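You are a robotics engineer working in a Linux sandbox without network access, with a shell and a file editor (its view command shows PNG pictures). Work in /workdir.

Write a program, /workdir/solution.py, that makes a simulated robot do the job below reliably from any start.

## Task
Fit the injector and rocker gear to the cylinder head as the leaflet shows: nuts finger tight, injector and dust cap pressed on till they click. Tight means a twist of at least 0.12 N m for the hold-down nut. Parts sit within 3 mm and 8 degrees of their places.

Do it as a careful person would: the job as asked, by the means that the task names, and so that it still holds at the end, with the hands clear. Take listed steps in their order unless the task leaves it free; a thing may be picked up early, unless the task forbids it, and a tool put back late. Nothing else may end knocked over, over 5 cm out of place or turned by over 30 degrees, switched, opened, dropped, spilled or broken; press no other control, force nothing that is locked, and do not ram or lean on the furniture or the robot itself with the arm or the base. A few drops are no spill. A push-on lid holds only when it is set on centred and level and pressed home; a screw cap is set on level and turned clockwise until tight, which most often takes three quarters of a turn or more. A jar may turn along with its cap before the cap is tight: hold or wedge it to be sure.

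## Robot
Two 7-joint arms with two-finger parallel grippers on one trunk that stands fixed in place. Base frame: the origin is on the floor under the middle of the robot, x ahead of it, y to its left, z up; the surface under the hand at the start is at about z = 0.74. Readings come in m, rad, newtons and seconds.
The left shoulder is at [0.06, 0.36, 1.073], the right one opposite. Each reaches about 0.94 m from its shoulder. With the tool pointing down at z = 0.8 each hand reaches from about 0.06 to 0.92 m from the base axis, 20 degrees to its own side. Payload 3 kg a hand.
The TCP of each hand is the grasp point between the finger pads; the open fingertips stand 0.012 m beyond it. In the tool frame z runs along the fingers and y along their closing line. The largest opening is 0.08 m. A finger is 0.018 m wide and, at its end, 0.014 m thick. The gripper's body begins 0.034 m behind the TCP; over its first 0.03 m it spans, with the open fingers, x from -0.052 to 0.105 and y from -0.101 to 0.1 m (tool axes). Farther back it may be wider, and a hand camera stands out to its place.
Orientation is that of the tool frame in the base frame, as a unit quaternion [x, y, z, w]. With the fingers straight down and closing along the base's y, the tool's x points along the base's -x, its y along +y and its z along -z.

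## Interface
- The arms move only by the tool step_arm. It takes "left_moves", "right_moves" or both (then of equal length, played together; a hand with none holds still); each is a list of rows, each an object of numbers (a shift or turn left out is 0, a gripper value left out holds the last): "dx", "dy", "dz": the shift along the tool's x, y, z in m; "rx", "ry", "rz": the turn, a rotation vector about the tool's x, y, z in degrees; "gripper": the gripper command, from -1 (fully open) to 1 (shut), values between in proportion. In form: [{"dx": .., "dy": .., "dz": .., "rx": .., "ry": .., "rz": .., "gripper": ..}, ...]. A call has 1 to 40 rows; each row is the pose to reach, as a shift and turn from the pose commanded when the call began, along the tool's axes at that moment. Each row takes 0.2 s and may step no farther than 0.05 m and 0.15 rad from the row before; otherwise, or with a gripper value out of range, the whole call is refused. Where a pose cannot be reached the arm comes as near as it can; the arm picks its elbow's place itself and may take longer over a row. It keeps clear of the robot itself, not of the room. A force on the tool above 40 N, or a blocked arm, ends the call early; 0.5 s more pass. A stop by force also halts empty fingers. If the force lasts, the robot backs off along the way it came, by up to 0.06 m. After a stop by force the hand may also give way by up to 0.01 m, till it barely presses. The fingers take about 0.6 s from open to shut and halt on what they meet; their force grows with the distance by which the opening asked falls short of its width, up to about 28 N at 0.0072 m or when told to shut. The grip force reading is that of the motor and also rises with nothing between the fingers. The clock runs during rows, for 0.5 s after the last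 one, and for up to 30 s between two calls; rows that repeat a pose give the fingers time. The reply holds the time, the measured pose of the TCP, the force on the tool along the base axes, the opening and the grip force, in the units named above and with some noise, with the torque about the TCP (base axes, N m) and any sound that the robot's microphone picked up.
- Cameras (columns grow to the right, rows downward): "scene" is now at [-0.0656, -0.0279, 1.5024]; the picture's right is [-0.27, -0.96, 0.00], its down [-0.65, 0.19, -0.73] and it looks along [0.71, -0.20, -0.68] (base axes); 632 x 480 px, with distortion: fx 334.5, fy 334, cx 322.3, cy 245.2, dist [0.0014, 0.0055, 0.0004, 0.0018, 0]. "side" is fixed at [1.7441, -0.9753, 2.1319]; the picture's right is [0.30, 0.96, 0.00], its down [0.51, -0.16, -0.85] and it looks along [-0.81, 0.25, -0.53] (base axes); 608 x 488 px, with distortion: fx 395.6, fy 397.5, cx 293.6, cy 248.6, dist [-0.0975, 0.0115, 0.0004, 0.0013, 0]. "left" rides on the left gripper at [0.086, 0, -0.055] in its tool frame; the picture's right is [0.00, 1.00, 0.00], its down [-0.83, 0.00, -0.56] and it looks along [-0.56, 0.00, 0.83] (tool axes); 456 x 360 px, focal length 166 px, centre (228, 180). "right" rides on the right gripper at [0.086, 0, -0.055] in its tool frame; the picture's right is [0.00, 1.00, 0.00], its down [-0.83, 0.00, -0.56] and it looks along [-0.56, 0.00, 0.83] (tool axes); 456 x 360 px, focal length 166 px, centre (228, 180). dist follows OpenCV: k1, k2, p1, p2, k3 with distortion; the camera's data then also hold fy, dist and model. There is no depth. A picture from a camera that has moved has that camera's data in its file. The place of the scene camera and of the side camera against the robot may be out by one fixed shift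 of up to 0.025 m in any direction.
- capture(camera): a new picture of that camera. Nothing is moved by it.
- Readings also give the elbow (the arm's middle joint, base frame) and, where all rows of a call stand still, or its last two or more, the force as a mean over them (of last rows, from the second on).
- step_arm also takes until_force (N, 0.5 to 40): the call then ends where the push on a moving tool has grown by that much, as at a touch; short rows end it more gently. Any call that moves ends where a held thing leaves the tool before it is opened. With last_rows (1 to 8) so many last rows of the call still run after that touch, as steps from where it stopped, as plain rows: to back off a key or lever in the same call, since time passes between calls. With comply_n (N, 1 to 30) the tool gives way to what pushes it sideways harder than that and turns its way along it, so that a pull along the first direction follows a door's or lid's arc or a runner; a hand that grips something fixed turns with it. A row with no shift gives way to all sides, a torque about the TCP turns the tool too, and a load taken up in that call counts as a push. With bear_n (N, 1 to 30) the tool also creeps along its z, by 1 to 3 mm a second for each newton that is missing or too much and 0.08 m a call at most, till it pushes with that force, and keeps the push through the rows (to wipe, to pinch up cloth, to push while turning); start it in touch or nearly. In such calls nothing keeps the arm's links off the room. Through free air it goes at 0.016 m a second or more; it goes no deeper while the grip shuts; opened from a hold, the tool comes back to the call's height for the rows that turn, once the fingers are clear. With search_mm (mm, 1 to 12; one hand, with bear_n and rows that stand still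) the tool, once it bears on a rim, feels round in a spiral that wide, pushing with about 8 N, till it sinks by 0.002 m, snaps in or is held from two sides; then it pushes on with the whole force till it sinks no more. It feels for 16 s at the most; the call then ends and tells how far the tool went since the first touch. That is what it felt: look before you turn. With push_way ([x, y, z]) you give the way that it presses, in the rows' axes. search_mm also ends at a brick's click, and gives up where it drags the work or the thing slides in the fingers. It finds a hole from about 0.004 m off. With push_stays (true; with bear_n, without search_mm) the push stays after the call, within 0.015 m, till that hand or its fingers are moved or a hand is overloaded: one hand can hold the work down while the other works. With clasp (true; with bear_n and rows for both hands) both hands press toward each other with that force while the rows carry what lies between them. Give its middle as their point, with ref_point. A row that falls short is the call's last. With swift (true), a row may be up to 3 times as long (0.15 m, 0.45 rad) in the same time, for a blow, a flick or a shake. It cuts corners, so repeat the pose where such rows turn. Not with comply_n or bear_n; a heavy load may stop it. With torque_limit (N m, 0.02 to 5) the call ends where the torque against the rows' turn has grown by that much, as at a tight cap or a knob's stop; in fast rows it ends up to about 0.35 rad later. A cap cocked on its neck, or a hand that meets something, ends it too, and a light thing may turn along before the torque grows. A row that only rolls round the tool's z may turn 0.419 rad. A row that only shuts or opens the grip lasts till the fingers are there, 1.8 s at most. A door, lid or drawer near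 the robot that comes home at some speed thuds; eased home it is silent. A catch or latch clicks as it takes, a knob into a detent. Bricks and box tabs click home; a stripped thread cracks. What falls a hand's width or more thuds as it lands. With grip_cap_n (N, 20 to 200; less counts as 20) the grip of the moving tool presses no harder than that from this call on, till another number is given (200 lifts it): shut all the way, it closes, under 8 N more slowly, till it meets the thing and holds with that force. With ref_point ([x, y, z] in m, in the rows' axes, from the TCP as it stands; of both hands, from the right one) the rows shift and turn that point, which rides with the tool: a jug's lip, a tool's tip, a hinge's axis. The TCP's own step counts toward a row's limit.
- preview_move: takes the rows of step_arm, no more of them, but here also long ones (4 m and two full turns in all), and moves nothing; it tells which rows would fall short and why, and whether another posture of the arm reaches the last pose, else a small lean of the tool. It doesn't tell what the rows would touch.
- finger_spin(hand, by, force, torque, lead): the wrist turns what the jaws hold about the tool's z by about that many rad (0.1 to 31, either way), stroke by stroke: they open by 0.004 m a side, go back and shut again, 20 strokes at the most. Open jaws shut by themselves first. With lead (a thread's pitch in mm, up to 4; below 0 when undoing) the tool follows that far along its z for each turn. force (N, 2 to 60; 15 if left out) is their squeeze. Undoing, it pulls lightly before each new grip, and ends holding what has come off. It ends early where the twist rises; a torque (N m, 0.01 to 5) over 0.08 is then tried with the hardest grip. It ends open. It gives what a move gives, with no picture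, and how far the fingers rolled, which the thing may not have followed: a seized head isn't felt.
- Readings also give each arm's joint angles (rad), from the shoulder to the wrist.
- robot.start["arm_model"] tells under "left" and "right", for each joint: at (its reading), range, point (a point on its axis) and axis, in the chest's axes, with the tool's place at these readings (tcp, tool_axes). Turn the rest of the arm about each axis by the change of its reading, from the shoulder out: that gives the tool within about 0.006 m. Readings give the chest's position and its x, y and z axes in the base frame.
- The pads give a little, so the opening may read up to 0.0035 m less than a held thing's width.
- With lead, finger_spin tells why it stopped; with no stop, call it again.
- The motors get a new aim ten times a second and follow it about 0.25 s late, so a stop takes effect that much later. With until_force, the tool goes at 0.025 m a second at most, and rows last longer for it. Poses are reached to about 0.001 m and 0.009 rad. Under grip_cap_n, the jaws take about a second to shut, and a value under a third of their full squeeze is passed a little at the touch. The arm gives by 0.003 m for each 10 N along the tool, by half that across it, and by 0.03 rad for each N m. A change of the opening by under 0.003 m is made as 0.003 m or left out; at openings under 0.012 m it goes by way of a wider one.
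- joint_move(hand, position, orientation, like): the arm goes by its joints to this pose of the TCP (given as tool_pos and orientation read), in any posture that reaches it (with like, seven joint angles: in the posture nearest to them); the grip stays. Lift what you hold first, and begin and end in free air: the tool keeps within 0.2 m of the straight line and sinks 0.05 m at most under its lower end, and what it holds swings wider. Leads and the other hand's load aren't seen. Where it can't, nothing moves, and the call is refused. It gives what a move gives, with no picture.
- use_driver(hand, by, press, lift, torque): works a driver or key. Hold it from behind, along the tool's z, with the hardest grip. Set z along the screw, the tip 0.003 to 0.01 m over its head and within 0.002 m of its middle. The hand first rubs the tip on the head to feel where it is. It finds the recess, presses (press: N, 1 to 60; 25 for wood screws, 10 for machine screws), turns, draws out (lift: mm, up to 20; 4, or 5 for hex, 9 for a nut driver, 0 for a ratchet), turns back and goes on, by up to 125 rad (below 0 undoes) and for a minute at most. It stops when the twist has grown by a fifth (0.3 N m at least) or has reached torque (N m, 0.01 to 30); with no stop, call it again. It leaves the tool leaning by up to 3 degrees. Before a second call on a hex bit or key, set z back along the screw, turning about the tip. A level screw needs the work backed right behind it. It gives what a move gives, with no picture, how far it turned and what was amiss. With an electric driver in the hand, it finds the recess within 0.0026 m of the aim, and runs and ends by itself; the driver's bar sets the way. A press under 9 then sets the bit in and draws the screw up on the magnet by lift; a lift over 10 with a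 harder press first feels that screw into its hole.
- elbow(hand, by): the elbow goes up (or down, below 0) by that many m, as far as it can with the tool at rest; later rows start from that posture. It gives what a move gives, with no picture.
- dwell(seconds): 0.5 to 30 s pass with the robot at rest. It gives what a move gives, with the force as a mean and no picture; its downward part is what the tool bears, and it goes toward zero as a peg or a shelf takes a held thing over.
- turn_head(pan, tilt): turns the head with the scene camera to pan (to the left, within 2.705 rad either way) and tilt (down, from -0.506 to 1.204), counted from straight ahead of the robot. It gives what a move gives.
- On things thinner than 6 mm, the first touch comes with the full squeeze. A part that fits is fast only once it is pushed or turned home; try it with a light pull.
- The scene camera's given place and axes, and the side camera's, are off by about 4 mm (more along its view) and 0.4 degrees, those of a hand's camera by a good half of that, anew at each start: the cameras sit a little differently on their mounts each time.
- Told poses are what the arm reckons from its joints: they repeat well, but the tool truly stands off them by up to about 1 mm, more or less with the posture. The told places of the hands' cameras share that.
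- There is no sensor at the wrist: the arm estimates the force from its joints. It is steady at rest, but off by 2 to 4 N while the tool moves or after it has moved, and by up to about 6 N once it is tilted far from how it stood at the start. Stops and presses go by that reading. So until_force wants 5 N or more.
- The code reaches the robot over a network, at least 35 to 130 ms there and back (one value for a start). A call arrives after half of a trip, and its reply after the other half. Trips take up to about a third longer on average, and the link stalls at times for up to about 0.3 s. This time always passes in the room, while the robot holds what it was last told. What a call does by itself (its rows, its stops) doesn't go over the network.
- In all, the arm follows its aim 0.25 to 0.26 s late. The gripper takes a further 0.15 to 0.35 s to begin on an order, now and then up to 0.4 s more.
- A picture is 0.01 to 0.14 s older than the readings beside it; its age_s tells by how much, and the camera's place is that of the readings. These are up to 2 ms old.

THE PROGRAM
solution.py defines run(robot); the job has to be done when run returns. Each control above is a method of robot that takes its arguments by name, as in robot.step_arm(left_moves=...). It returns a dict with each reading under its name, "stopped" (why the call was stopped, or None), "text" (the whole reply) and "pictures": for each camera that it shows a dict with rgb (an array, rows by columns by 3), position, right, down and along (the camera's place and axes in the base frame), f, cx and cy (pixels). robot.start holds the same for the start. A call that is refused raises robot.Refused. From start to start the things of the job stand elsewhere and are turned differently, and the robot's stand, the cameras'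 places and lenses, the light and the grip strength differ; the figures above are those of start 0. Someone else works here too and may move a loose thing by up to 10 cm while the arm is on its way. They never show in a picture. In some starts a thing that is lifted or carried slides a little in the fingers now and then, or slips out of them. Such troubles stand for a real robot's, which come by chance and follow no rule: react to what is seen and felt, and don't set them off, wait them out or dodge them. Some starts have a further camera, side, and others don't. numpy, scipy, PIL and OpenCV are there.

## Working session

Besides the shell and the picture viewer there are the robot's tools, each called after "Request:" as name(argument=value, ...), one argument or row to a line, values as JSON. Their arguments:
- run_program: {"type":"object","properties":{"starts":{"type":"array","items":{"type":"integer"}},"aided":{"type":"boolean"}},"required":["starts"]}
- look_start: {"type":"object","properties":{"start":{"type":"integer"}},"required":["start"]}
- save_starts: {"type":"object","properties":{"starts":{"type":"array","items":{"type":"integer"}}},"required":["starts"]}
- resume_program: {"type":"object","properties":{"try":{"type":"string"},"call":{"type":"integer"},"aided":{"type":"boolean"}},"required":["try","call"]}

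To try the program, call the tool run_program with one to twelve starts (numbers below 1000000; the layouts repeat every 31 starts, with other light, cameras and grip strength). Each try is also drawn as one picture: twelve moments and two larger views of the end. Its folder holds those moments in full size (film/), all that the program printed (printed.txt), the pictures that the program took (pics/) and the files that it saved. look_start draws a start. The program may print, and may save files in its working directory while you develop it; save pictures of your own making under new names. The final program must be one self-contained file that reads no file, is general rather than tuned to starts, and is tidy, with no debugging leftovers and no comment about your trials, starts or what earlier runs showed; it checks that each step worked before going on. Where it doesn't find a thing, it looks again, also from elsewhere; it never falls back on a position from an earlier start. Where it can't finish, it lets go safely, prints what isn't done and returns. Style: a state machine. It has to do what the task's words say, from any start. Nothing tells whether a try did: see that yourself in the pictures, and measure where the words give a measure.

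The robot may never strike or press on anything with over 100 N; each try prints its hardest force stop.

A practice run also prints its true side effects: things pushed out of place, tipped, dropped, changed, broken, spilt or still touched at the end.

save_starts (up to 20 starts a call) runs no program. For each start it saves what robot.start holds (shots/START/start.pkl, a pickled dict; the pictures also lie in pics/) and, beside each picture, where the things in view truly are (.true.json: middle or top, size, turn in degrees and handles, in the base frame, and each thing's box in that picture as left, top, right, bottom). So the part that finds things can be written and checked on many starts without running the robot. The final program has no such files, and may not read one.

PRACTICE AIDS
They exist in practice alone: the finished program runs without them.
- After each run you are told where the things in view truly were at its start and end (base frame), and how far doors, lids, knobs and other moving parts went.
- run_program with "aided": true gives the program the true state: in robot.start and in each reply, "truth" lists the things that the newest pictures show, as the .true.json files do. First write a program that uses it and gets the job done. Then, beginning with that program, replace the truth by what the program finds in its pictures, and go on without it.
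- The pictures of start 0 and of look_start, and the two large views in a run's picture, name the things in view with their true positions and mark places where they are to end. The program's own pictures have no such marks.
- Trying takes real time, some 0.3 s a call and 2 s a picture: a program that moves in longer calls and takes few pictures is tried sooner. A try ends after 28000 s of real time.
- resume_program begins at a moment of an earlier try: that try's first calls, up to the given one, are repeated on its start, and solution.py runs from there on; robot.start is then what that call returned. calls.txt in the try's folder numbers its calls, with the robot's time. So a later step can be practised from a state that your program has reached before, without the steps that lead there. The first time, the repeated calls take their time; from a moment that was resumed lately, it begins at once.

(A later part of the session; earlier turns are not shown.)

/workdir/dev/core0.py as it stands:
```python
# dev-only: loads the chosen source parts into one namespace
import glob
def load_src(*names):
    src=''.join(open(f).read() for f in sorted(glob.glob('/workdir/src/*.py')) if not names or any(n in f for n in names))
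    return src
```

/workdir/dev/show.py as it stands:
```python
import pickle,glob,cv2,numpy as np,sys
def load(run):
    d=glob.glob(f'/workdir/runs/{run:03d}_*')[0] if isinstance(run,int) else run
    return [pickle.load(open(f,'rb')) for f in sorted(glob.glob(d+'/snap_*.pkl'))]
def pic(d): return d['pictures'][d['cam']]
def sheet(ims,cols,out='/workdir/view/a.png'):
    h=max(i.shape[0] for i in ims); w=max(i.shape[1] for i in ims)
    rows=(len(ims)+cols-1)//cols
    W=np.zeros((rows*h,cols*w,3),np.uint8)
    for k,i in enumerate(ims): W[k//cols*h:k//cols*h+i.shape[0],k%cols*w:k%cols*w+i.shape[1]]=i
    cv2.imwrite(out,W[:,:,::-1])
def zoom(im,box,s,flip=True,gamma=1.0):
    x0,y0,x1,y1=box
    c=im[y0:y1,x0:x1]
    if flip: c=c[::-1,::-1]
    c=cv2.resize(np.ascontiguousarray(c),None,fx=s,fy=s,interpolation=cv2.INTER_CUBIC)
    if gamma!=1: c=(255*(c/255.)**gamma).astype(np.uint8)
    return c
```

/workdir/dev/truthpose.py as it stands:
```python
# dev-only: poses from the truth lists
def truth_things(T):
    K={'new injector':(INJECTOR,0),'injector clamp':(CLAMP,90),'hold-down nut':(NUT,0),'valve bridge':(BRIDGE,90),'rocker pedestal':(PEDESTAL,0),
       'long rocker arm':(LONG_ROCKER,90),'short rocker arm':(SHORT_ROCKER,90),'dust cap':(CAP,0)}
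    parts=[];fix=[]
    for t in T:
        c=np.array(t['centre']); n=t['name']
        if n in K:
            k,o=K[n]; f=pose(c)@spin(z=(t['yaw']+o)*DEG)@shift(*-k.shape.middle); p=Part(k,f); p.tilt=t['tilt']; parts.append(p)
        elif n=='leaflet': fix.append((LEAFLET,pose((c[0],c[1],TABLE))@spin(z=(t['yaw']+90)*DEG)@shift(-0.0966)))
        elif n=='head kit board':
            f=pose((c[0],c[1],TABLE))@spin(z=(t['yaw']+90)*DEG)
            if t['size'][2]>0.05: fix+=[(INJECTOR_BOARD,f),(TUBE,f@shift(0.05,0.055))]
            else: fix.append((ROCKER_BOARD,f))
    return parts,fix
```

```bash
cd /workdir; cat src/57_rake.py; sed -n 1,250p src/60_job.py
```

```text
# ---------------------------------------------------------------- parts that no hand can reach

class Rake:
    """Pushes a part out from behind the head, stroke by stroke, with the injector as a longer finger."""

    STROKE, RUN_UP, LIFT = 30 * MM, 11 * MM, 25 * MM
    WAYS = STROKE * np.array([(-np.cos(angle), np.sin(angle), 0)
                              for angle in sorted(np.arange(-105, 106, 15) * DEG, key=abs)])
    ATTITUDES = [spin(*lean * DEG * way, 0) @ spin(z=heading * DEG) for lean in (0, 10, 20, 30, 40)
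                 for way in circle(1, corners=12 if lean else 1) for heading in range(0, 360, 20)]

    def __init__(self, arms, bench, part):
        step, bodies = bench.outlook(part)
        self.part, self.head = part, bench.head
        self.relief = Relief([body for body in bench.bodies(part) if body[0] is not INJECTOR.shape])
        self.planner = Planner(arms, Part(part.kind, part.frame), step, Relief(bodies))
        self.path = []

    def plan_from(self, frame, limit=14, approaches=APPROACHES[:1]):
        """A way to fit the part from that pose, when its turn has come."""
        self.planner.part.frame = frame
        return self.planner.best(limit, approaches)

    def is_needed(self):
        frame = self.part.frame
        return lean_of(frame) < 0.1 and not self.plan_from(frame) and not self.plan_from(frame, 25, APPROACHES)

    def next_stroke(self, arm, held):
        """The stroke that brings the part nearer to a place in reach; none if it is there or cannot get there."""
        if self.plan_from(self.part.frame):
            return None
        return self.stroke_on_path(arm, held) or (self.find_path(arm, held) and self.stroke_on_path(arm, held))

    def stroke_on_path(self, arm, held):
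        ways = [(point - self.part.middle) * (1, 1, 0) for point in self.path]
        ahead = ways[np.linalg.norm(ways, axis=1).argmin() + 1:] if ways else []
        return ahead and self.stroke(arm, held, self.part.frame, self.STROKE * unit(ahead[0]))

    def find_path(self, arm, held):
        """Seeks the fewest strokes to a place where a hand can take the part, and tells whether there are any."""
        paths, frame = [[np.zeros(3)]], self.part.frame
        for path, way in ((path, way) for path in itertools.islice(paths, 120) for way in self.WAYS):
            offset = path[-1] + way
            if min(np.linalg.norm(other[-1] - offset) for other in paths) > self.STROKE / 2 \
                    and self.stroke(arm, held, pose(path[-1]) @ frame, way):
                paths.append(path + [offset])
                if self.plan_from(pose(offset) @ frame):
                    self.path = self.part.middle + paths[-1]
                    return True
        return False

    def stroke(self, arm, held, frame, way):
        """The tool's poses before and after it pushes the part from that pose along the way, if it can."""
        kind, ahead = self.part.kind, unit(way)
        skin, centre = carry(frame, kind.skin), carry(frame, kind.centre)
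        if min(self.relief.headroom(skin + share * way, 3) for share in (0.5, 1)) < -3 * MM:
            return None
        in_line = np.abs((skin - centre) @ np.cross(UP, ahead)) < 4 * MM
        touch = centre + ahead * (((skin[in_line] - centre) @ ahead).min() - 3.5 * MM)
        touch[2] = skin[:, 2].min() + 5 * MM
        tips, back = (pose(touch - self.RUN_UP * ahead), pose(touch + way)), inverse(held)
        options = [(arm.strain(tips[0] @ attitude @ back) + 2 * lean_of(attitude), attitude)
                   for attitude in self.ATTITUDES]
        for cost, attitude in sorted(options, key=by_cost):
            if cost == np.inf:
                break
            first, last = (tip @ attitude for tip in tips)
            if arm.strain(last @ back) < np.inf and self.is_free(arm, held, first, last, frame) \
                    and not hidden(raised(first @ back, self.LIFT), [centre, centre + way], 6 * MM,
                                   [(HEAD, self.head), (INJECTOR.shape, raised(first, self.LIFT))]).any():
                return first @ back, last @ back
        return None

    def is_free(self, arm, held, first, last, frame):
        """Whether the injector and the hand have room all along a stroke, and come down clear of the part."""
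        places = (first, last, pose((last - first)[:3, 3] / 2) @ first)
        descent = (carry(inverse(frame) @ raised(first, height), INJECTOR.skin) for height in (0, 8 * MM))
        return (all(self.relief.crowding(arm, place @ inverse(held), INJECTOR.pinches[0].width) < np.inf
                    and self.relief.headroom(carry(place, INJECTOR.skin), 3) > 1 * MM for place in places)
                and all(self.part.kind.shape.distance(skin).min() > 3 * MM for skin in descent))



# ---------------------------------------------------------------- the job

SURVEY_SPOTS = {"left": ((0.47, 0.36), (0.76, 0.36), (0.76, 0.12), (0.47, 0.12)),
                "right": ((0.47, -0.62), (0.76, -0.62), (0.76, -0.38), (0.47, -0.38), (0.47, -0.13), (0.76, -0.13))}
SURE, FAIR, FAINT = 0.75, 0.55, 0.4  # the certainty of a fit
MOST_SETBACKS, MOST_PICKS = 12, 16  # for each step


class Job:
    """A state machine: each state is a method that returns the next one, or raises a Setback.

    While a part is in a hand, held is its pose in the tool's frame; local is the head's pose as last seen.
    Shunned are the tool poses of the picks tried for this step, barren the points where a pick found nothing."""

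    def __init__(self, robot):
        self.link = Link(robot)
        self.arms = [Arm(self.link, name) for name in ("left", "right")]
        self.bench = Bench()
        self.views, self.shunned, self.barren, self.stranded = [], [], [], []
        self.surveys = self.setbacks = 0
        self.plan = self.held = self.local = None
        self.rolled, self.tight, self.touched = 0.0, False, False

    def run(self):
        state = self.survey
        while state:
            try:
                state = state()
            except (Setback, ValueError, cv2.error) as setback:
                print(f"Setback: {setback}.")
                state = self.after_setback(state, getattr(setback, "resume", None))
        if self.bench.steps:
            print("Not done:", ", ".join(step.name for step in self.bench.steps))

    def after_setback(self, state, resume):
        self.setbacks += 1
        if self.setbacks > MOST_SETBACKS + 3:
            return None
        if state in (self.give_up, self.finish) or self.setbacks > MOST_SETBACKS:
            return self.give_up
        return resume or (state if state in (self.tighten, self.release, self.check) else self.recover)

    @property
    def step(self):
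        return self.bench.steps[0]

    @property
    def arm(self):
        return self.plan.arm

    @property
    def part(self):
        return self.plan.part

    # Getting about

    def travel(self, arm, goal, opening=None):
        """Takes one arm to the goal, once the other is out of its way."""
        for other in self.arms:
            if other.is_wrist_over():
                other.unwind()
            if other is not arm and not other.is_at(other.rest, 0.03):
                self.fly(other, other.rest)
        if arm.is_wound_up() and gap(arm.aim, goal) > 0.1:
            self.fly(arm, arm.rest)
            arm.unwind()
        self.fly(arm, goal, opening)

    def fly(self, arm, goal, opening=None):
        if self.held is not None and arm is self.arm:
            relief, load = self.bench.airspace(self.part), carry(self.held, self.part.kind.skin)
        else:
            relief, load = self.bench.airspace(), NO_LOAD
        arm.move(*route(arm, goal, relief, max(opening or 0, arm.opening), load), opening=opening)

    def look_from(self, arm, tool, opening=WIDEST):
        """A view from that pose, or from one near it that is free and in easy reach."""
        relief, outward, options = self.bench.airspace(), unit((tool[:3, 3] - arm.shoulder) * (1, 1, 0)), []
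        for distance, turn in itertools.product(np.arange(-0.4, 0.2, 0.01), (0, 0.25, -0.25)):
            free = nudged(tool, np.r_[distance * outward, turn * UP])
            free = raised(free, max(relief.shortfall(arm, free, opening, NO_LOAD), 0))
            options.append((max(arm.strain(free), 5) + 30 * abs(distance) + 4 * abs(turn), free))
        cost, free = min(options, key=by_cost)
        if cost == np.inf:
            raise Setback(f"the {arm.name} arm has no place to look from")
        self.travel(arm, free, opening)
        return arm.look()

    # Finding things

    def survey(self):
        """Looks over the whole table, each time from other sides."""
        heading = (0, 40, -40)[self.surveys % 3] * DEG
        self.surveys += 1
        self.views = [self.look_from(arm, shift(x, y, TABLE + 0.31) @ spin(z=heading) @ DOWN)
                      for arm in self.arms for x, y in SURVEY_SPOTS[arm.name]]
        calibrated = all(arm.head is not None for arm in self.arms)
        if not calibrated:
            self.bench.find_head(self.views)
        if not calibrated or self.step.kind is INJECTOR:
            self.bench.find_fixtures(self.views)
        return self.find_parts if calibrated else self.calibrate

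    def calibrate(self):
        """Learns from views of the head how each camera sits on its hand."""
        centre = carry(self.bench.head, (0.01, 0, 0))
        for arm in self.arms[::-1]:
            bearing = np.arctan2(*(centre - arm.shoulder)[1::-1])
            for turn, lean, height in ((85, 0, 0.27), (0, 0, 0.26), (0, -25, 0.3), (-85, 0, 0.27), (-140, 0, 0.33)):
                tool = pose(centre + height * UP) @ spin(z=bearing + arm.side * turn * DEG) @ spin(y=lean * DEG) @ DOWN
                self.views.append(self.look_from(arm, tool @ shift(x=0.04 * bool(lean))))
            head, support = calibrated_head(self.bench.head, [view for view in self.views if view.mount is arm.mount])
            if support < 0.25:
                raise Setback(f"the {arm.name} camera does not see the head clearly")
            arm.head, arm.clarity = head, support
        self.bench.head = self.arms[1].head
        self.bench.find_fixtures(self.views)
        return self.find_parts

    def find_parts(self):
        """Follows up the leads in the survey, until each part that is needed has been seen close up."""
        bench = self.bench
        if INJECTOR in bench.missing():
            standing = Part(INJECTOR, raised(bench.fixtures[TUBE], 12 * MM))
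            if Scene(self.views, standing.middle, bench.bodies()).follow(standing).certainty > FAINT:
                bench.add(standing)
        for kinds in LOOKALIKES:
            if bench.missing() & set(kinds):
                self.follow_up(bench.leads(self.views, kinds, self.odds_of_fall(kinds)), kinds)
        if not bench.missing():
            self.surveys = 0
        elif self.surveys < 3:
            return self.survey
        elif self.step.kind not in [part.kind for part in bench.parts]:
            self.setbacks += 3
            raise Setback(f"no {self.step.kind.name} was found")
        return self.choose

    def follow_up(self, points, kinds):
        """Examines the points in turn. Doubtful finds count only if no better ones turn up, survey after survey."""
        bench, finds = self.bench, []
        for point in points:
            if not bench.is_taken(point):
                finds.append(self.examine(point, kinds))
                if finds[-1][0] > SURE:
                    bench.add(finds[-1][1])
            if not bench.missing() & set(kinds):
                return
        least = np.interp(self.surveys, (0, 1, 2, 3), (FAIR, 0.65, FAIR, 0.47))
        for certainty, part in sorted(finds, key=by_cost, reverse=True):
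            if certainty > least and all(np.linalg.norm(part.middle - point) > 0.015 for point in self.barren):
                bench.add(part)

    def examine(self, point, kinds):
        """Looks closely at a point, once more if in doubt. Tells how certain it is of a part there, and the part."""
        bench, radius, best = self.bench, max(kind.size.max() for kind in kinds) / 2, (0, None)
        for _ in range(2):
            relief, bodies = bench.airspace(), nearby(bench.bodies(), point, 0.25)
            options = [(*vantages(arm, point, radius, relief, bodies), arm) for arm in self.arms]
            _, tools, arm = min(options, key=lambda option: option[0] + 2 * option[2].is_at(option[2].rest, 0.03))
            views = [self.look_from(arm, tool) for tool in tools]
            if not views:
                break
            kind, fit = Scene(views, point, bodies).recognise(kinds, self.odds_of_fall(kinds))
            if kind not in bench.missing():
                break
            part = Part(kind, fit.frame)
            best = max(best, (fit.certainty, part), key=by_cost)
            if not FAINT < fit.certainty < SURE or np.linalg.norm(part.middle - point) < 5 * MM:
                break
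            point = part.middle
        return best

    def odds_of_fall(self, kinds):
        """How readily such a part is taken to have fallen over."""
        if kinds[0].is_small or (self.touched and self.step.kind in kinds):
            return 0.9
        return 0.5 * (self.surveys > 1)

    def find_again(self):
        """Forgets where the planned part was, and looks for it on whatever lies below that place."""
        bench, kind, point = self.bench, self.part.kind, self.part.middle
        bench.parts = [part for part in bench.parts if part is not self.part]
        point[2] = min(point[2], Relief(bench.bodies()).heights(point[None], 3)[0] + kind.size[2] / 2)
        self.follow_up([point], lookalikes(kind))
        return self.survey if kind in bench.missing() else self.choose

    # Picking a part up

    def choose(self):
        """Chooses the part, the arm and the grip for the next step."""
        if not self.bench.steps:
            return self.finish
        if len(self.shunned) >= MOST_PICKS:
            raise Setback(f"the {self.step.name} was tried too often", self.give_up)
        parts = [part for part in self.bench.parts if part.kind is self.step.kind]
        if not parts:
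            return self.survey
        plan = self.plan_for_injector(*parts) if self.step.kind is INJECTOR else self.plan_for(parts)
        if not plan:
            self.bench.parts = [part for part in self.bench.parts if part not in parts]
            self.setbacks += 3
            raise Setback(f"no {self.step.kind.name} can be gripped where it lies")
        self.plan = plan
        return self.inspect

    def plan_for(self, parts, arms=None):
        plan = None
        for part in parts:
            planner = Planner(arms or self.arms, part, self.step, Relief(self.bench.bodies(part)), self.shunned)
            plan = planner.best(plan.cost if plan else Planner.DEAREST) or plan
        return plan

    def plan_for_injector(self, injector):
        """Notes the parts that no hand could reach, and prefers an arm that can push them out with the injector."""
        bench = self.bench
        rakes = (Rake(self.arms, bench, part) for part in bench.parts if part.middle[0] > bench.head[0, 3] + 0.1
                 and part is not injector)
        rakes = [rake for rake in rakes if rake.is_needed()]
        self.stranded = 2 * [rake.part for rake in rakes]  # twice, since one may be in the way of another

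        def cost_of(plan):
            return plan.cost + 50 * sum(not rake.find_path(plan.arm, inverse(plan.grip.tool)) for rake in rakes)
        return min(filter(None, (self.plan_for([injector], [arm]) for arm in self.arms)), key=cost_of, default=None)

    def inspect(self):
        """Checks from just above it that the part lies as it did."""
        arm, part, plan = self.arm, self.part, self.plan
        self.shunned.append(plan.pick)
        views = [self.look_from(arm, plan.hover @ shift(-0.05, 0, -0.05), plan.opening)]
        self.travel(arm, plan.hover, plan.opening)
        views.append(arm.look())
        fit = Scene(views, part.middle, self.bench.bodies(part)).follow(part)
        if fit.certainty < (FAIR if lean_of(part.frame) < 1 else FAINT) or gap(fit.frame, part.frame) > 6 * MM:
            raise Setback(f"the {part.kind.name} does not lie as it did", self.find_again)
        planned, part.frame = plan.pick, fit.frame
        if not is_near(planned, plan.pick, 1.5 * MM, 3 * DEG):
            if Relief(self.bench.bodies(part)).crowding(arm, raised(plan.pick, 1 * MM), plan.opening) == np.inf:
                raise Setback(f"the fingers have too little room at the {part.kind.name}", self.choose)
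        return self.pick

    def pick(self):
        arm, part, plan = self.arm, self.part, self.plan
        self.touched = True
        arm.settle(plan.hover)
        if not arm.feel(plan.pick, 12):
            raise Setback(f"the fingers met something on their way to the {part.kind.name}", self.find_again)
        self.held = inverse(arm.tool) @ plan.pick @ inverse(plan.grip.tool)
```

```bash
cd /workdir; sed -n 251,480p src/60_job.py; cat dev/wrap.py; cat dev/t_rec.py; cat dev/hand_map.py
```

```text
        arm.grip(0)
        if arm.opening < 2 * MM:
            self.barren.append(part.middle)
        self.check_grip()
        in_tube = part.kind is INJECTOR and lean_of(part.frame) < 0.5
        arm.move(pose(0.1 * part.frame[:3, 2] if in_tube else 0.03 * UP) @ arm.aim, step=0.015)
        self.see_held(arm.look())
        return self.carry_on()

    def carry_on(self):
        """The state that follows once the part is in the hand."""
        if not self.plan.to_seat:
            return self.set_down
        return self.push_out if self.stranded else self.align

    def is_holding(self):
        if self.held is None:
            return False
        excess = self.arm.opening - self.plan.grip.width
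        leeway = 3 * MM if self.plan.to_seat else 6 * MM
        return -1 * MM - leeway < excess < leeway and self.arm.reading("grasp_force") > 8

    def check_grip(self):
        if not self.is_holding():
            raise Setback(f"the {self.part.kind.name} is not in the fingers")

    def see_held(self, view):
        """Measures how the part sits in the fingers, and whether it has slid in them."""
        self.check_grip()
        kind, frame = self.part.kind, view.tool @ self.held
        if hidden(view.tool, carry(frame, kind.skin), 1 * MM, [(HEAD, self.arm.head)]).mean() > 0.25:
            return
        pivot = view.tool @ shift(z=FINGERTIP - self.plan.grip.depth)
        spread = (1 * MM, 1 * MM, 0.3 * MM, 0.005, 0.02 if kind.is_small else 0.05, 0.02)
        fits = [Fit(kind.shape, frame, [view], spread, (4, 3, 2, 1.5), pivot=pivot)]
        twists = (0.12, -0.12, 0.24, -0.24, 0.4, -0.4) * (abs(self.arm.opening - self.plan.grip.width) > 1.2 * MM
                                                          or not self.plan.grip.pinch.firm)
        starts = [(slide, turn, 0) for slide in (0, 3 * MM) for turn in (0, 0.1, -0.1)]
        for slide, turn, twist in starts + [(0, 0, twist) for twist in twists]:
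            start = raised(pivot @ spin(0, turn, twist) @ inverse(pivot) @ frame, -slide)
            fits.append(Fit(kind.shape, start, [view], (1.5 * MM, 0.5 * MM, 2 * MM, 0.02, 0.1, 0.06 if twist else 0.02),
                            (6, 4, 3, 2, 1.5), pivot=pivot))
        fit = max(fits, key=lambda fit: fit.support * (1.25 if fit is fits[0] else 1))
        self.held = inverse(view.tool) @ fit.frame

    def set_down(self):
        """Puts the part on a roomy spot of the table, from where it can be gripped better."""
        self.put_at(self.plan.target)
        return self.find_again

    def put_at(self, frame):
        arm = self.arm
        self.travel(arm, raised(frame, 15 * MM) @ inverse(self.held))
        self.see_held(arm.look())
        arm.feel(raised(frame, 0.5 * MM) @ inverse(self.held))
        self.let_go(8 * MM)

    def let_go(self, spare):
        """Opens the fingers and draws them up and off the part."""
        arm, part = self.arm, self.part
        if self.held is not None:
            part.frame, self.held = arm.tool @ self.held, None
        arm.grip(max(self.plan.grip.width, arm.opening * (arm.reading("grasp_force") > 8)) + spare)
        top = carry(part.frame, part.kind.shape.corners)[:, 2].max()
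        arm.move(withdrawn(arm.aim, top - arm.aim[2, 3] + 0.035), step=0.015)

    def push_out(self):
        """Pushes a stranded part with the injector to where a hand can take it."""
        arm, part = self.arm, self.stranded[0]
        rake = Rake(self.arms, self.bench, part)
        for _ in range(12):
            stroke = rake.next_stroke(arm, self.held)
            if not stroke:
                break
            self.travel(arm, raised(stroke[0], Rake.LIFT))
            self.see_pushed(part, arm.look())
            stroke = rake.next_stroke(arm, self.held)
            if stroke:
                self.travel(arm, raised(stroke[0], Rake.LIFT))
                arm.settle(raised(stroke[0], Rake.LIFT))
                if arm.feel(stroke[0]):
                    arm.feel(stroke[1])
                    part.frame = pose((arm.tool - stroke[0])[:3, 3] * Rake.STROKE / gap(*stroke)) @ part.frame
                arm.move(stroke[0], raised(stroke[0], Rake.LIFT), step=0.015)
                self.see_pushed(part, arm.look())
        self.stranded.pop(0)
        return self.carry_on()

    def see_pushed(self, part, view):
        self.see_held(view)
        bodies = self.bench.bodies(part) + [(INJECTOR.shape, view.tool @ self.held)]
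        kind, fit = Scene([view], part.middle, bodies).recognise((part.kind,), 0, [(part.kind, part.frame, LEVEL, 1)])
        if kind and fit.certainty > FAIR and not self.bench.is_taken(Part(kind, fit.frame).middle, part):
            part.frame = fit.frame

    # Fitting a part

    def tool_at(self, height):
        """The tool's pose that holds the part at that height above its seat."""
        return raised(self.local @ self.plan.target, height) @ inverse(self.held)

    def height(self):
        return (self.arm.tool @ self.held)[2, 3] - (self.local @ self.plan.target)[2, 3]

    def see_head(self, view, part_frame):
        """Measures where the head stands, as the arm sees it from here."""
        head, step = self.arm.head, self.step
        others = self.bench.bodies(self.part, self.local)[1:] + [(step.kind.shape, part_frame)]
        self.local = Fit(HEAD, head, [view], (1.5 * MM, 1.5 * MM, 0.7 * MM, 0.001, 0.001, 0.003), (3, 2, 1.5, 1.5),
                         others, pivot=pose(carry(head, step.seat[:3, 3] + step.entry * UP))).frame

    def align(self):
        """Brings the part just over its seat, and corrects by what the camera sees of both."""
        arm, step = self.arm, self.step
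        self.local = arm.head
        self.travel(arm, self.tool_at(step.entry + 12 * MM))
        for _ in range(4):
            view = arm.look()
            self.see_held(view)
            self.see_head(view, view.tool @ self.held)
            goal = self.tool_at(step.entry + 4 * MM)
            aligned = arm.is_at(goal, 1.2 * MM)
            arm.settle(goal)
            if aligned:
                break
        return self.insert

    def insert(self):
        """Lowers the part onto its counterpart, feeling for the hole where it catches."""
        arm, step = self.arm, self.step
        self.link.snaps = 0
        lowest = step.rest - 2 * MM * (bool(step.finish) or not step.rest)
        for reach in (0, 3, 5):
            if reach:
                arm.bear(10, 3, search_mm=reach)
            arm.feel(raised(arm.aim, min(lowest - self.height(), 0)))
            self.check_grip()
            if self.height() < step.rest + np.clip(step.entry / 8, 2.5 * MM, 6 * MM):
                return {"press": self.press, "tighten": self.run_down, None: self.release}[step.finish]
        raise Setback(f"the {step.name} does not go on")

    def press(self):
        for _ in range(2):
            self.arm.bear(30, 15)
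            if self.link.snaps:
                return self.release
        raise Setback(f"the {self.step.name} did not click")

    def run_down(self):
        """Leaves the nut to its stud."""
        self.part.frame = raised(self.local @ self.plan.target, min(self.height(), self.step.rest))
        self.held, self.rolled = None, 0.0
        return self.tighten

    def tighten(self):
        """Turns the nut a few turns at a time, with the tool over its axis, until the twist is there.

        Weak fingers ride over a tight nut's corners, so less twist is asked once it must have run down."""
        arm, part, lowest = self.arm, self.part, (self.local @ self.plan.target)[2, 3]
        for _ in range(7):
            over_nut = arm.eased(part.frame @ SPINNING.contact) @ inverse(SPINNING.contact) @ SPINNING.tool
            if self.rolled or not arm.is_at(over_nut, 3 * MM):
                if arm.opening < SPINNING.width + 6 * MM:
                    arm.grip(SPINNING.width + 10 * MM)
                arm.settle(over_nut)
            rolled, self.tight = arm.twirl(12, float(np.interp(self.rolled, (40, 60), (0.2, 0.14))))
            self.rolled += rolled
            part.frame[2, 3] = max(part.frame[2, 3] - rolled / (2 * np.pi) * THREAD_PITCH, lowest)
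            if self.tight:
                break
        return self.release

    def release(self):
        self.let_go(10 * MM if self.step.kind is NUT else 6 * MM)
        return self.check

    def check(self):
        """Looks whether the part sits in its place."""
        step, view = self.step, self.arm.look()
        self.see_head(view, self.local @ self.plan.target)
        seat = self.local @ self.plan.target
        others, spread = self.bench.bodies(self.part, self.local), (0.5 * MM, 0.5 * MM, 3 * MM, 0.02, 0.02, 0.3)
        fits = [Fit(step.kind.shape, raised(seat, height * MM) @ spin(z=turn), [view], spread, (4, 3, 2, 1.5), others,
                    pivot=seat) for height, turn in ((0, 0), (4, 0), (8, 0), (14, 0), (3, 0.25), (3, -0.25))]
        fit = max(fits, key=lambda fit: fit.support * (1.2 if fit is fits[0] else 1))
        if fit.certainty < FAINT:
            raise Setback(f"the {step.name} is not on the head", self.find_again)
        turned = 0 if step.finish else abs(yaw_of(inverse(seat) @ fit.frame))
        if (gap(fit.frame, seat) > 3.5 * MM or max(lean_of(fit.frame), turned) > 6 * DEG) and step.finish != "press":
            self.part.frame = pose((*seat[:2, 3], fit.frame[2, 3]), seat[:3, :3]) if step.finish else fit.frame
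            raise Setback(f"the {step.name} does not sit right", self.tighten if step.finish else self.choose)
        if step.finish == "tighten" and not self.tight:
            raise Setback(f"the {step.name} is not tight", self.tighten)
        self.bench.parts.remove(self.part)
        self.bench.seated.append((self.bench.steps.pop(0), self.plan.target))
        self.shunned, self.stranded, self.setbacks, self.touched = [], [], 0, False
        return self.choose

    # Ending, well or otherwise

    def recover(self):
        """Goes on from what is now in the hand."""
        if self.is_holding():
            return self.carry_on()
        if self.held is not None:
            self.let_go(8 * MM)
            return self.find_again
        return self.choose if all(arm.head is not None for arm in self.arms) else self.survey

    def give_up(self):
        """Puts back what is in the hand."""
        if self.is_holding():
            self.put_at(self.plan.origin)
        self.held = None
        return self.finish

    def finish(self):
        for arm in self.arms:
            self.travel(arm, arm.rest)


def run(robot):
    Job(robot).run()


# ======================= dev wrapper (not part of the final program)
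import resource, pickle, time, sys, os, traceback
np.set_printoptions(precision=1, suppress=True, linewidth=200)
LOG = open('log.txt', 'w'); ALL = open('all.txt', 'w'); NCALL = [0]; NPIC = [0]; JOB = [None]; TRUTH = []; STATE = ['']; FITS = []; LASTFITS = []
def log(*a):
    print(*a, file=LOG, flush=True); print(*a, file=ALL, flush=True)
def p6(f): return f"{np.round(f[:3,3]*1000,1)}{np.round(turn_of(f)/DEG,1)}"
_call = Link.call
def call(self, control, **kw):
    try: r = _call(self, control, **kw)
    except Setback as e:
        log('  REFUSED', control, e); raise
    NCALL[0] += 1
    if control == 'capture':
        d = dict(self.readings); d['cam'] = kw['camera']; d['tag'] = STATE[0]; d.pop('arm_model', None)
        d['pictures'] = {kw['camera']: r['pictures'][kw['camera']]}
        d['step'] = JOB[0].step.name if JOB[0].bench.steps else ''
        pickle.dump(d, open(f'snap_{NPIC[0]:03d}.pkl', 'wb')); NPIC[0] += 1
        TRUTH[:] = r.get('truth', [])
        return r
    lines = [l for l in r['text'].split('\n') if not l.startswith(('time', 'left', 'right', 'chest', 'head pan', 'truth', 'stops so far'))]
    if control == 'dwell':
        if lines: log('  dwell', lines)
        return r
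    if control == 'elbow':
        print(f"    #{NCALL[0]} elbow {kw['hand']} sw={JOB[0].arms[kw['hand']=='right'].swivel()/DEG:.0f}", file=ALL); return r
    h = kw.get('hand') or ('left' if 'left_moves' in kw else 'right')
    opt = {k: v for k, v in kw.items() if not k.endswith('_moves') and k not in ('hand', 'push_way', 'lead', 'force')}
    rows = kw.get(h + '_moves', []); last = rows[-1] if rows else {}
    txt = ' | '.join(lines).replace("the force on the tool changed by as much as was asked; the commanded pose now lies on the row's line, as far along as the tool got", 'touch')
    if opt or r['stopped'] or lines or len(rows) == 1 and 'gripper' in rows[0]:
        extra = f'h={JOB[0].height()*1000:.1f}' if JOB[0].held is not None and STATE[0] in ('insert', 'press', 'tighten', 'release') else ''
        log(f"  #{NCALL[0]} t={r['time']:.0f} {control[:6]} {h[0]} n={len(rows)} {opt or ''} pos={np.array(r[h+'_tool_pos'])*1000} F={r[h+'_wrist_force']} w={r[h+'_width']*1000:.1f} g={r[h+'_grasp_force']} {extra} {txt[:400]}")
    else:
        print(f"    #{NCALL[0]} t={r['time']:.1f} {h[0]} n={len(rows)} last={[round(last.get(k,0)*(1000 if k[0]=='d' else 1),1) for k in ('dx','dy','dz','rx','ry','rz','gripper')]} pos={np.array(r[h+'_tool_pos'])*1000} F={r[h+'_wrist_force']} w={r[h+'_width']*1000:.1f} q={r[h+'_joint angles']}", file=ALL, flush=True)
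    return r
Link.call = call
_look = Arm.look
def look(self):
    v = _look(self); v.number = NPIC[0] - 1; return v
Arm.look = look
TNAME = {'injector': 'new injector', 'clamp': 'injector clamp', 'nut': 'hold-down nut', 'bridge': 'valve bridge', 'pedestal': 'rocker pedestal', 'long rocker': 'long rocker arm', 'short rocker': 'short rocker arm', 'dust cap': 'dust cap'}
def vs_truth(kind, frame):
    c = carry(frame, kind.shape.middle); T = [t for t in TRUTH if t['name'] == TNAME[kind.name]]
    if not T: return ''
    t = min(T, key=lambda t: np.linalg.norm(c - t['centre']))
    return f"err {(c - t['centre'])*1000} true tilt {t['tilt']} yaw {t['yaw']}"
def report(tag, kind, fit):
    nums = [getattr(v, 'number', -1) for v in fit.views]
    log(f"  {tag} {kind.name if kind else 'head'} v{nums[:4]} sup {fit.support:.2f} moved {p6(fit.motion)} at {fit.frame[:3,3]*1000} lean {lean_of(fit.frame)/DEG:.0f} {vs_truth(kind, fit.frame) if kind else ''}")
    FITS.append((kind.name if kind else 'head', nums, fit.frame, [(v.tool.copy(), v.mount.copy()) for v in fit.views]))
_fit = Fit.__init__
def fit_init(self, shape, frame, views, *a, **k):
    _fit(self, shape, frame, views, *a, **k)
    caller = sys._getframe(1).f_code.co_name
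    if caller in ('see_held', 'check'): LASTFITS.append(self)
    if caller in ('see_head',): report(caller, next((s.kind for s in STEPS if s.kind.shape is shape), None), self)
Fit.__init__ = fit_init
_rec, _fol = Scene.recognise, Scene.follow
def rec(self, kinds, *a):
    kind, fit = _rec(self, kinds, *a)
    if kind: report('recognise', kind, fit)
    else: log('  recognise nothing at', self.point * 1000)
    return kind, fit
def fol(self, part):
    fit = _fol(self, part); report(f'follow d={gap(fit.frame, part.frame)*1000:.1f}', part.kind, fit); return fit
Scene.recognise, Scene.follow = rec, fol
_sh = Job.see_held
def sh(self, view):
    old = self.held; n = len(LASTFITS); LASTFITS.clear(); _sh(self, view); d = inverse(old) @ self.held
    if not LASTFITS: log('  see_held skipped'); return
    self.seen = min(LASTFITS, key=lambda f: np.abs(inverse(view.tool) @ f.frame - self.held).sum())
    log(f"  see_held {self.part.kind.name} v[{view.number}] sup {self.seen.support:.2f} {'SLID' if self.seen.spread[2] > 0.001 else ''} change {p6(d)} {vs_truth(self.part.kind, self.seen.frame)}")
    FITS.append((self.part.kind.name, [view.number], self.seen.frame, [(view.tool.copy(), view.mount.copy())]))
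Job.see_held = sh
def traced(name, f):
    def g(self, *a):
        STATE[0] = name; JOB[0] = self; pl = self.plan
        log(f"== {name} [{self.step.name if self.bench.steps else ''}] #{NCALL[0]} t={self.link.readings['time']:.0f} cpu={time.process_time():.0f} mb={resource.getrusage(0).ru_maxrss//1024} pic {NPIC[0]}" + (f" plan {pl.arm.name} cost {pl.cost:.1f} pitch {pl.grip.pitch/DEG:.0f} x {pl.grip.contact[0,3]*1000:.0f} depth {pl.grip.depth*1000} open {pl.opening*1000:.0f} seat {pl.to_seat} lean {lean_of(pl.pick@DOWN)/DEG:.0f}" if name == 'inspect' else '') + (f" held {p6(self.held)}" if name in ('insert',) else ''))
        try:
            if name == 'check': LASTFITS.clear()
            r = f(self, *a)
            if name == 'calibrate': log('  clarity', [round(a.clarity, 2) for a in self.arms])
            if name == 'check':
                fs = [x for x in LASTFITS if x.shape is not HEAD]
                if fs: report('check', self.part.kind, max(fs, key=lambda x: x.support * (1.2 if x is fs[0] else 1)))
            return r
        except Exception as e:
            log('  EXC', repr(e) if isinstance(e, Setback) else traceback.format_exc()); raise
        finally:
            pickle.dump(FITS, open('fits.pkl', 'wb'))
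            pickle.dump(dict(head=[a.head for a in self.arms], mount=[a.mount for a in self.arms], off=[a.camera_offsets for a in self.arms],
                fixtures=[(k, self.bench.fixtures[s]) for k, s in dict(LEAFLET=LEAFLET, TUBE=TUBE, A=INJECTOR_BOARD, B=ROCKER_BOARD).items() if s in self.bench.fixtures],
                parts=[(p.kind.name, p.frame) for p in self.bench.parts], seated=[(s.name, f) for s, f in self.bench.seated]), open(f'state_{NCALL[0]:04d}.pkl', 'wb'))
    return g
for n in 'survey calibrate find_parts choose inspect pick set_down align insert press tighten release check recover finish give_up push_out find_again'.split():
    if hasattr(Job, n): setattr(Job, n, traced(n, getattr(Job, n)))
# usage: t_rec.py SHARE runprefix... : replays the logged recognitions (all doubtful ones, a share of the good ones)
exec(open('/workdir/dev/hand_map.py').read())
import re,random
random.seed(1); share=float(sys.argv[1])
TN={'injector':'new injector','clamp':'injector clamp','nut':'hold-down nut','bridge':'valve bridge','pedestal':'rocker pedestal','long rocker':'long rocker arm','short rocker':'short rocker arm','dust cap':'dust cap'}
n=0;good=0;t0=time.time()
for f in sorted(sum((glob.glob(f'/workdir/runs/{p}*/log.txt') for p in sys.argv[2:]),[])):
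    run=f.split('/')[-2]; call=0; F=pickle.load(open(f'/workdir/runs/{run}/fits.pkl','rb')); cnt=0
    for l in open(f):
        if l.startswith('=='): call=int(re.search(r'#(\d+)',l).group(1))
        m=re.search(r'clarity \[(.*)\]',l)
        if m: cl=[float(x) for x in re.findall(r'0\.\d+',m.group(1))]
        m=re.search(r'recognise ([a-z ]+) v\[(\d+), (\d+)\] sup ([\d.]+).*lean (\d+) err \[(.*)\] true tilt (\d+)',l)
        if not m: continue
        kind=K[m.group(1)]; nums=[int(m.group(2)),int(m.group(3))]; err=np.array([float(x) for x in m.group(6).split()]); e=np.linalg.norm(err)
        was=e<3 and (abs(int(m.group(5))-int(m.group(7)))<20 or kind is CLAMP)
        if was and float(m.group(4))>0.4 and random.random()>share: continue
        if e>100:
            cnt+=1
            if cnt>4: continue
        frame=[x for x in F if x[1]==nums][0][2]; mid=carry(frame,kind.shape.middle)
        b,arms=state(run,call)
        for a,c in zip(arms,cl): a.clarity=c
        views=[view_of(run,k,arms) for k in nums]
        point=(mid-err*MM if e<70 else mid)+np.array([random.gauss(0,2*MM),random.gauss(0,2*MM),0])
        b.parts=[p for p in b.parts if np.linalg.norm(p.middle-point)>0.02 and (p.kind is not kind or np.linalg.norm(p.middle-point)>0.07)]
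        k2,fit=Scene(views,point,nearby(b.bodies(),point,0.25)).recognise(lookalikes(kind))
        txt='nothing'; ok=e>70
        if k2:
            c=carry(fit.frame,k2.shape.middle); T=[t for t in views[-1].d['truth'] if t['name']==TN[k2.name]]
            t=min(T,key=lambda t:np.linalg.norm(c-t['centre'])) if T else dict(centre=c+1,tilt=0); e2=np.linalg.norm(c-t['centre'])/MM
            ok=e2<3 and (abs(lean_of(fit.frame)/DEG-t['tilt'])<20 or k2 is CLAMP); txt=f"{k2.name} cert {fit.certainty:.2f} err {e2:.1f} lean {lean_of(fit.frame)/DEG:.0f}/{t['tilt']}"
        n+=1; good+=ok
        if not ok or not was or (k2 and fit.certainty<0.6): print('ok ' if ok else 'BAD',run[2:].replace('_start','/'),nums[0],f"was {kind.name} {float(m.group(4))/views[0].clarity:.2f} e={e:.0f} ->",txt,flush=True)
print(good,n,f'{(time.time()-t0)/n:.1f}s each')
# usage: hand_map.py run snap : draws relief + hand skin from a snapshot
exec(open('/workdir/dev/data.py').read())
K={s.kind.name:s.kind for s in STEPS}; SH=dict(LEAFLET=LEAFLET,TUBE=TUBE,A=INJECTOR_BOARD,B=ROCKER_BOARD); ST={s.name:s for s in STEPS}
def state(run,call):
    f=[f for f in sorted(glob.glob(f'/workdir/runs/{run}/state_*.pkl')) if int(f[-8:-4])<=call][-1]; S=pickle.load(open(f,'rb'))
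    b=Bench(); b.head=S['head'][1]; b.fixtures={SH[k]:f for k,f in S['fixtures']}; b.parts=[Part(K[k],f) for k,f in S['parts']]; b.seated=[(ST[n],f) for n,f in S['seated']]; b.steps=list(STEPS[len(b.seated):])
    class R: pass
    r=R(); r.start=pickle.load(open(f'/workdir/shots/{int(run.split("start")[1])%31}/start.pkl','rb')); link=Link(r); arms=[Arm(link,n) for n in('left','right')]
    for a,h,m,o in zip(arms,S['head'],S['mount'],S['off']): a.head=h; a.mount[:]=m; a.camera_offsets=o
    return b,arms
def view_of(run,k,arms):
    d=pickle.load(open(f'/workdir/runs/{run}/snap_{k:03d}.pkl','rb')); a=arms[d['cam']=='right']
    v=View(pic(d),d[d["cam"]+"_width"],a.mount,a.clarity); v.tool[:3,3]-=np.median(a.camera_offsets,axis=0); v.number=k; v.d=d; return v
def topmap(b,pts,c,half=200,size=400):
    rel=Relief(b.bodies()); H=rel.grown[0]; c=rel.cells(np.array([c]))[0]
    im=H[c[0]-half:c[0]+half,c[1]-half:c[1]+half][::-1,::-1]; im=cv2.applyColorMap(np.clip(np.sqrt((im-TABLE+1e-6)/0.27)*255,0,255).astype(np.uint8),cv2.COLORMAP_TURBO)[:,:,::-1].copy()
    for q in rel.cells(pts): im[np.clip(half-1-(q[0]-c[0]),0,2*half-1),np.clip(half-1-(q[1]-c[1]),0,2*half-1)]=255
    return cv2.resize(im,(size,size),interpolation=cv2.INTER_AREA)
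def fk(model,q,chest=np.array([0,0,1.0729])):
    T=np.eye(4); P=[];A=[]
    for a0,p,ax,qi in zip(model['at'],model['point'],model['axis'],q):
        p=np.array(p);ax=np.array(ax); P.append(carry(T,p)+chest); A.append(T[:3,:3]@ax)
        T=T@pose(p,ax*(qi-a0))@pose(-p)
    return np.array(P),np.array(A),shift(*chest)@T@pose(model['tcp'],np.array(model['tool_axes']).T)
```

```bash
cd /workdir; sed -i 's/\.recognise(lookalikes(kind))/.recognise(lookalikes(kind), 0.9 if kind.is_small or b.steps[0].kind is kind and call>150 else 0)/' dev/t_rec.py; cat dev/data.py | head -20; timeout 560 python3 dev/t_rec.py 0.15 024 2>&1 | tail -60
```

```text
import sys,time,glob,os; sys.path.insert(0,'/workdir/dev')
from core0 import load_src
exec(load_src()); exec(open('/workdir/dev/truthpose.py').read())
from show import *
np.set_printoptions(precision=2,suppress=True,linewidth=190)
def p6(f): return f"{np.round(f[:3,3]*1000,1)}{np.round(turn_of(f)/DEG,1)}"
class Data:
    def __init__(s,d):
        s.dir=d; s.start=int(d.split('start')[-1]); s.snaps=load(d); t=pickle.load(open(d+'/truth.pkl','rb'))
        s.T=t['T']; s.head=dict(zip(('left','right'),t['head'])); s.mount=dict(zip(('left','right'),t['mount'])); s.off=dict(zip(('left','right'),t['off']))
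        s.parts,s.fix=truth_things(s.T)
    def views(s,tag,hand=None):
        out=[]
        for k,d in enumerate(s.snaps):
            if d['tag'] in ([tag] if isinstance(tag,str) else tag) and hand in (None,d['cam']):
                v=View(pic(d),d[d['cam']+'_width'],s.mount[d['cam']],0.65); v.tool[:3,3]-=s.off[d['cam']]; v.number=k; v.hand=d['cam']; v.truth=d.get('truth'); out.append(v)
        return out
def datasets(*starts):
    L=sorted((os.path.dirname(f) for f in glob.glob('/workdir/runs/*/truth.pkl')),key=lambda d:int(d.split('start')[-1]))
    for d in L:
BAD 4/159 20 was pedestal 0.45 e=60 -> pedestal cert 0.47 err 60.4 lean 0/0
BAD 4/159 26 was pedestal 0.52 e=1178 -> pedestal cert 0.51 err 1190.9 lean 1/0
BAD 4/159 28 was pedestal 0.56 e=1191 -> pedestal cert 0.38 err 1180.0 lean 0/0
BAD 4/159 64 was pedestal 0.55 e=1063 -> pedestal cert 0.36 err 1062.9 lean 4/0
ok  4/159 66 was pedestal 0.47 e=1048 -> nothing
ok  4/161 80 was bridge 0.50 e=6 -> bridge cert 0.74 err 0.7 lean 0/0
ok  4/166 20 was pedestal 0.49 e=35 -> pedestal cert 0.78 err 0.4 lean 0/0
BAD 4/166 28 was short rocker 0.51 e=280 -> short rocker cert 0.48 err 280.1 lean 8/0
ok  4/166 40 was long rocker 0.40 e=295 -> nothing
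BAD 4/166 121 was pedestal 0.48 e=792 -> pedestal cert 0.50 err 813.0 lean 91/97
BAD 4/166 123 was pedestal 0.44 e=770 -> pedestal cert 0.46 err 806.4 lean 179/97
ok  4/169 48 was bridge 0.46 e=12 -> bridge cert 0.69 err 0.5 lean 0/0
BAD 4/169 131 was short rocker 0.61 e=7 -> short rocker cert 0.54 err 7.2 lean 177/177
BAD 4/181 40 was bridge 0.50 e=301 -> bridge cert 0.42 err 309.8 lean 34/0
BAD 4/181 42 was bridge 0.65 e=317 -> bridge cert 0.49 err 316.7 lean 48/0
BAD 4/182 36 was bridge 0.57 e=526 -> bridge cert 0.25 err 573.0 lean 27/0
BAD 4/182 38 was bridge 0.50 e=495 -> bridge cert 0.22 err 491.2 lean 27/0
ok  4/182 69 was bridge 0.54 e=27 -> bridge cert 0.69 err 2.1 lean 91/90
ok  4/182 71 was bridge 0.78 e=5 -> bridge cert 0.60 err 2.7 lean 90/90
ok  4/182 91 was bridge 0.63 e=4 -> bridge cert 0.72 err 2.1 lean 91/90
ok  4/182 93 was bridge 0.52 e=171 -> nothing
BAD 4/182 95 was bridge 0.54 e=167 -> bridge cert 0.19 err 178.8 lean 156/90
BAD 4/182 139 was bridge 0.76 e=3 -> bridge cert 0.77 err 3.1 lean 89/90
33 47 2.2s each
```

```bash
cd /workdir; grep -n "pedestal" runs/024_start166/log.txt | sed -n 1,60p | cut -c1-220 | tail -32
```

```text
159:  recognise pedestal v[141, 142] sup 0.33 moved [-0.1 -1.3  0.7][-0.   0.  -0.2] at [300.1 628.8 740.8] lean 0 err [-383.9  749.8   -5.8] true tilt 97 yaw -67.0
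160:  recognise pedestal v[143, 144] sup 0.34 moved [ 0.1  0.3 -0.2][ 0.   0.  -0.5] at [301.2 629.3 739.8] lean 0 err [-382.8  750.3   -6.7] true tilt 97 yaw -67.0
162:== choose [pedestal] #556 t=1086 cpu=211 mb=224 pic 147
163:== inspect [pedestal] #556 t=1086 cpu=212 mb=224 pic 147 plan left cost 0.5 pitch 0 x 0 depth 3.2 open 45 seat True lean 0
164:  follow d=1.2 pedestal v[147, 148] sup 0.27 moved [-1.2  0.3  0.1][ 0. -0.  0.] at [300.1 629.6 740. ] lean 0 err [-383.9  750.6   -6.6] true tilt 97 yaw -67.0
165:  EXC Setback('the pedestal does not lie as it did')
166:== find_again [pedestal] #563 t=1102 cpu=212 mb=224 pic 149
167:  recognise pedestal v[149, 150] sup 0.34 moved [ 0.1  0.2 -1. ][ 0. -0. -0.] at [305.1 629.5 739.1] lean 0 err [-378.9  750.5   -7.4] true tilt 97 yaw -67.0
168:== choose [pedestal] #569 t=1109 cpu=214 mb=224 pic 151
169:== inspect [pedestal] #569 t=1109 cpu=215 mb=224 pic 151 plan left cost 1.8 pitch 0 x 10 depth 3.2 open 45 seat True lean 0
170:  follow d=0.1 pedestal v[151, 152] sup 0.26 moved [ 0.1 -0.1  0.1][ 0.  -0.  -0.1] at [305.2 629.4 739.2] lean 0 err [-378.8  750.4   -7.3] true tilt 97 yaw -67.0
171:  EXC Setback('the pedestal does not lie as it did')
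172:== find_again [pedestal] #575 t=1119 cpu=215 mb=224 pic 153
173:  recognise pedestal v[153, 154] sup 0.36 moved [0.3 2.6 1.5][8.  0.7 0.3] at [305.2 635.1 741.7] lean 8 err [-378.6  753.1   -5.1] true tilt 97 yaw -67.0
174:== choose [pedestal] #581 t=1126 cpu=217 mb=224 pic 155
175:== inspect [pedestal] #581 t=1126 cpu=218 mb=224 pic 155 plan left cost 1.8 pitch 0 x 0 depth 3.2 open 51 seat True lean 8
176:  follow d=5.2 pedestal v[155, 156] sup 0.30 moved [-0.5 -0.7 -0. ][-0.   0.  -0.1] at [305.2 630.1 740.1] lean 0 err [-378.8  751.1   -6.4] true tilt 97 yaw -67.0
177:  EXC Setback('the pedestal does not lie as it did')
178:== find_again [pedestal] #587 t=1136 cpu=219 mb=224 pic 157
179:  recognise pedestal v[157, 158] sup 0.37 moved [0.1 1.8 2.2][7.1 0.6 0.3] at [305.3 635.1 742.4] lean 7 err [-378.5  753.4   -4.4] true tilt 97 yaw -67.0
180:== choose [pedestal] #593 t=1143 cpu=220 mb=224 pic 159
181:== inspect [pedestal] #593 t=1143 cpu=222 mb=224 pic 159 plan left cost 1.8 pitch 0 x 0 depth 3.2 open 51 seat True lean 7
182:  follow d=1.6 pedestal v[159, 160] sup 0.15 moved [ 0.6  0.2 -1.5][1.7 2.1 0.5] at [305.1 635.9 740.9] lean 9 err [-377.9  753.6   -5.9] true tilt 97 yaw -67.0
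183:  EXC Setback('the pedestal does not lie as it did')
184:== find_again [pedestal] #599 t=1152 cpu=222 mb=224 pic 161
185:  recognise pedestal v[161, 162] sup 0.32 moved [ 0.2 -0.  -0.2][ 0.   0.1 -0.4] at [305.7 630.2 739.9] lean 0 err [-378.3  751.2   -6.7] true tilt 97 yaw -67.0
186:== survey [pedestal] #605 t=1160 cpu=224 mb=224 pic 163
187:== find_parts [pedestal] #638 t=1205 cpu=224 mb=224 pic 173
190:  recognise pedestal v[177, 178] sup 0.29 moved [-0.3  2.1 -0.8][ 2.3  1.8 -0.1] at [237.6 224.5 739.3] lean 3 err [-445.7  344.6   -7.3] true tilt 97 yaw -67.0
194:  EXC Setback('no pedestal was found')
195:== give_up [pedestal] #672 t=1262 cpu=239 mb=224 pic 183
196:== finish [pedestal] #672 t=1262 cpu=239 mb=224 pic 183
```

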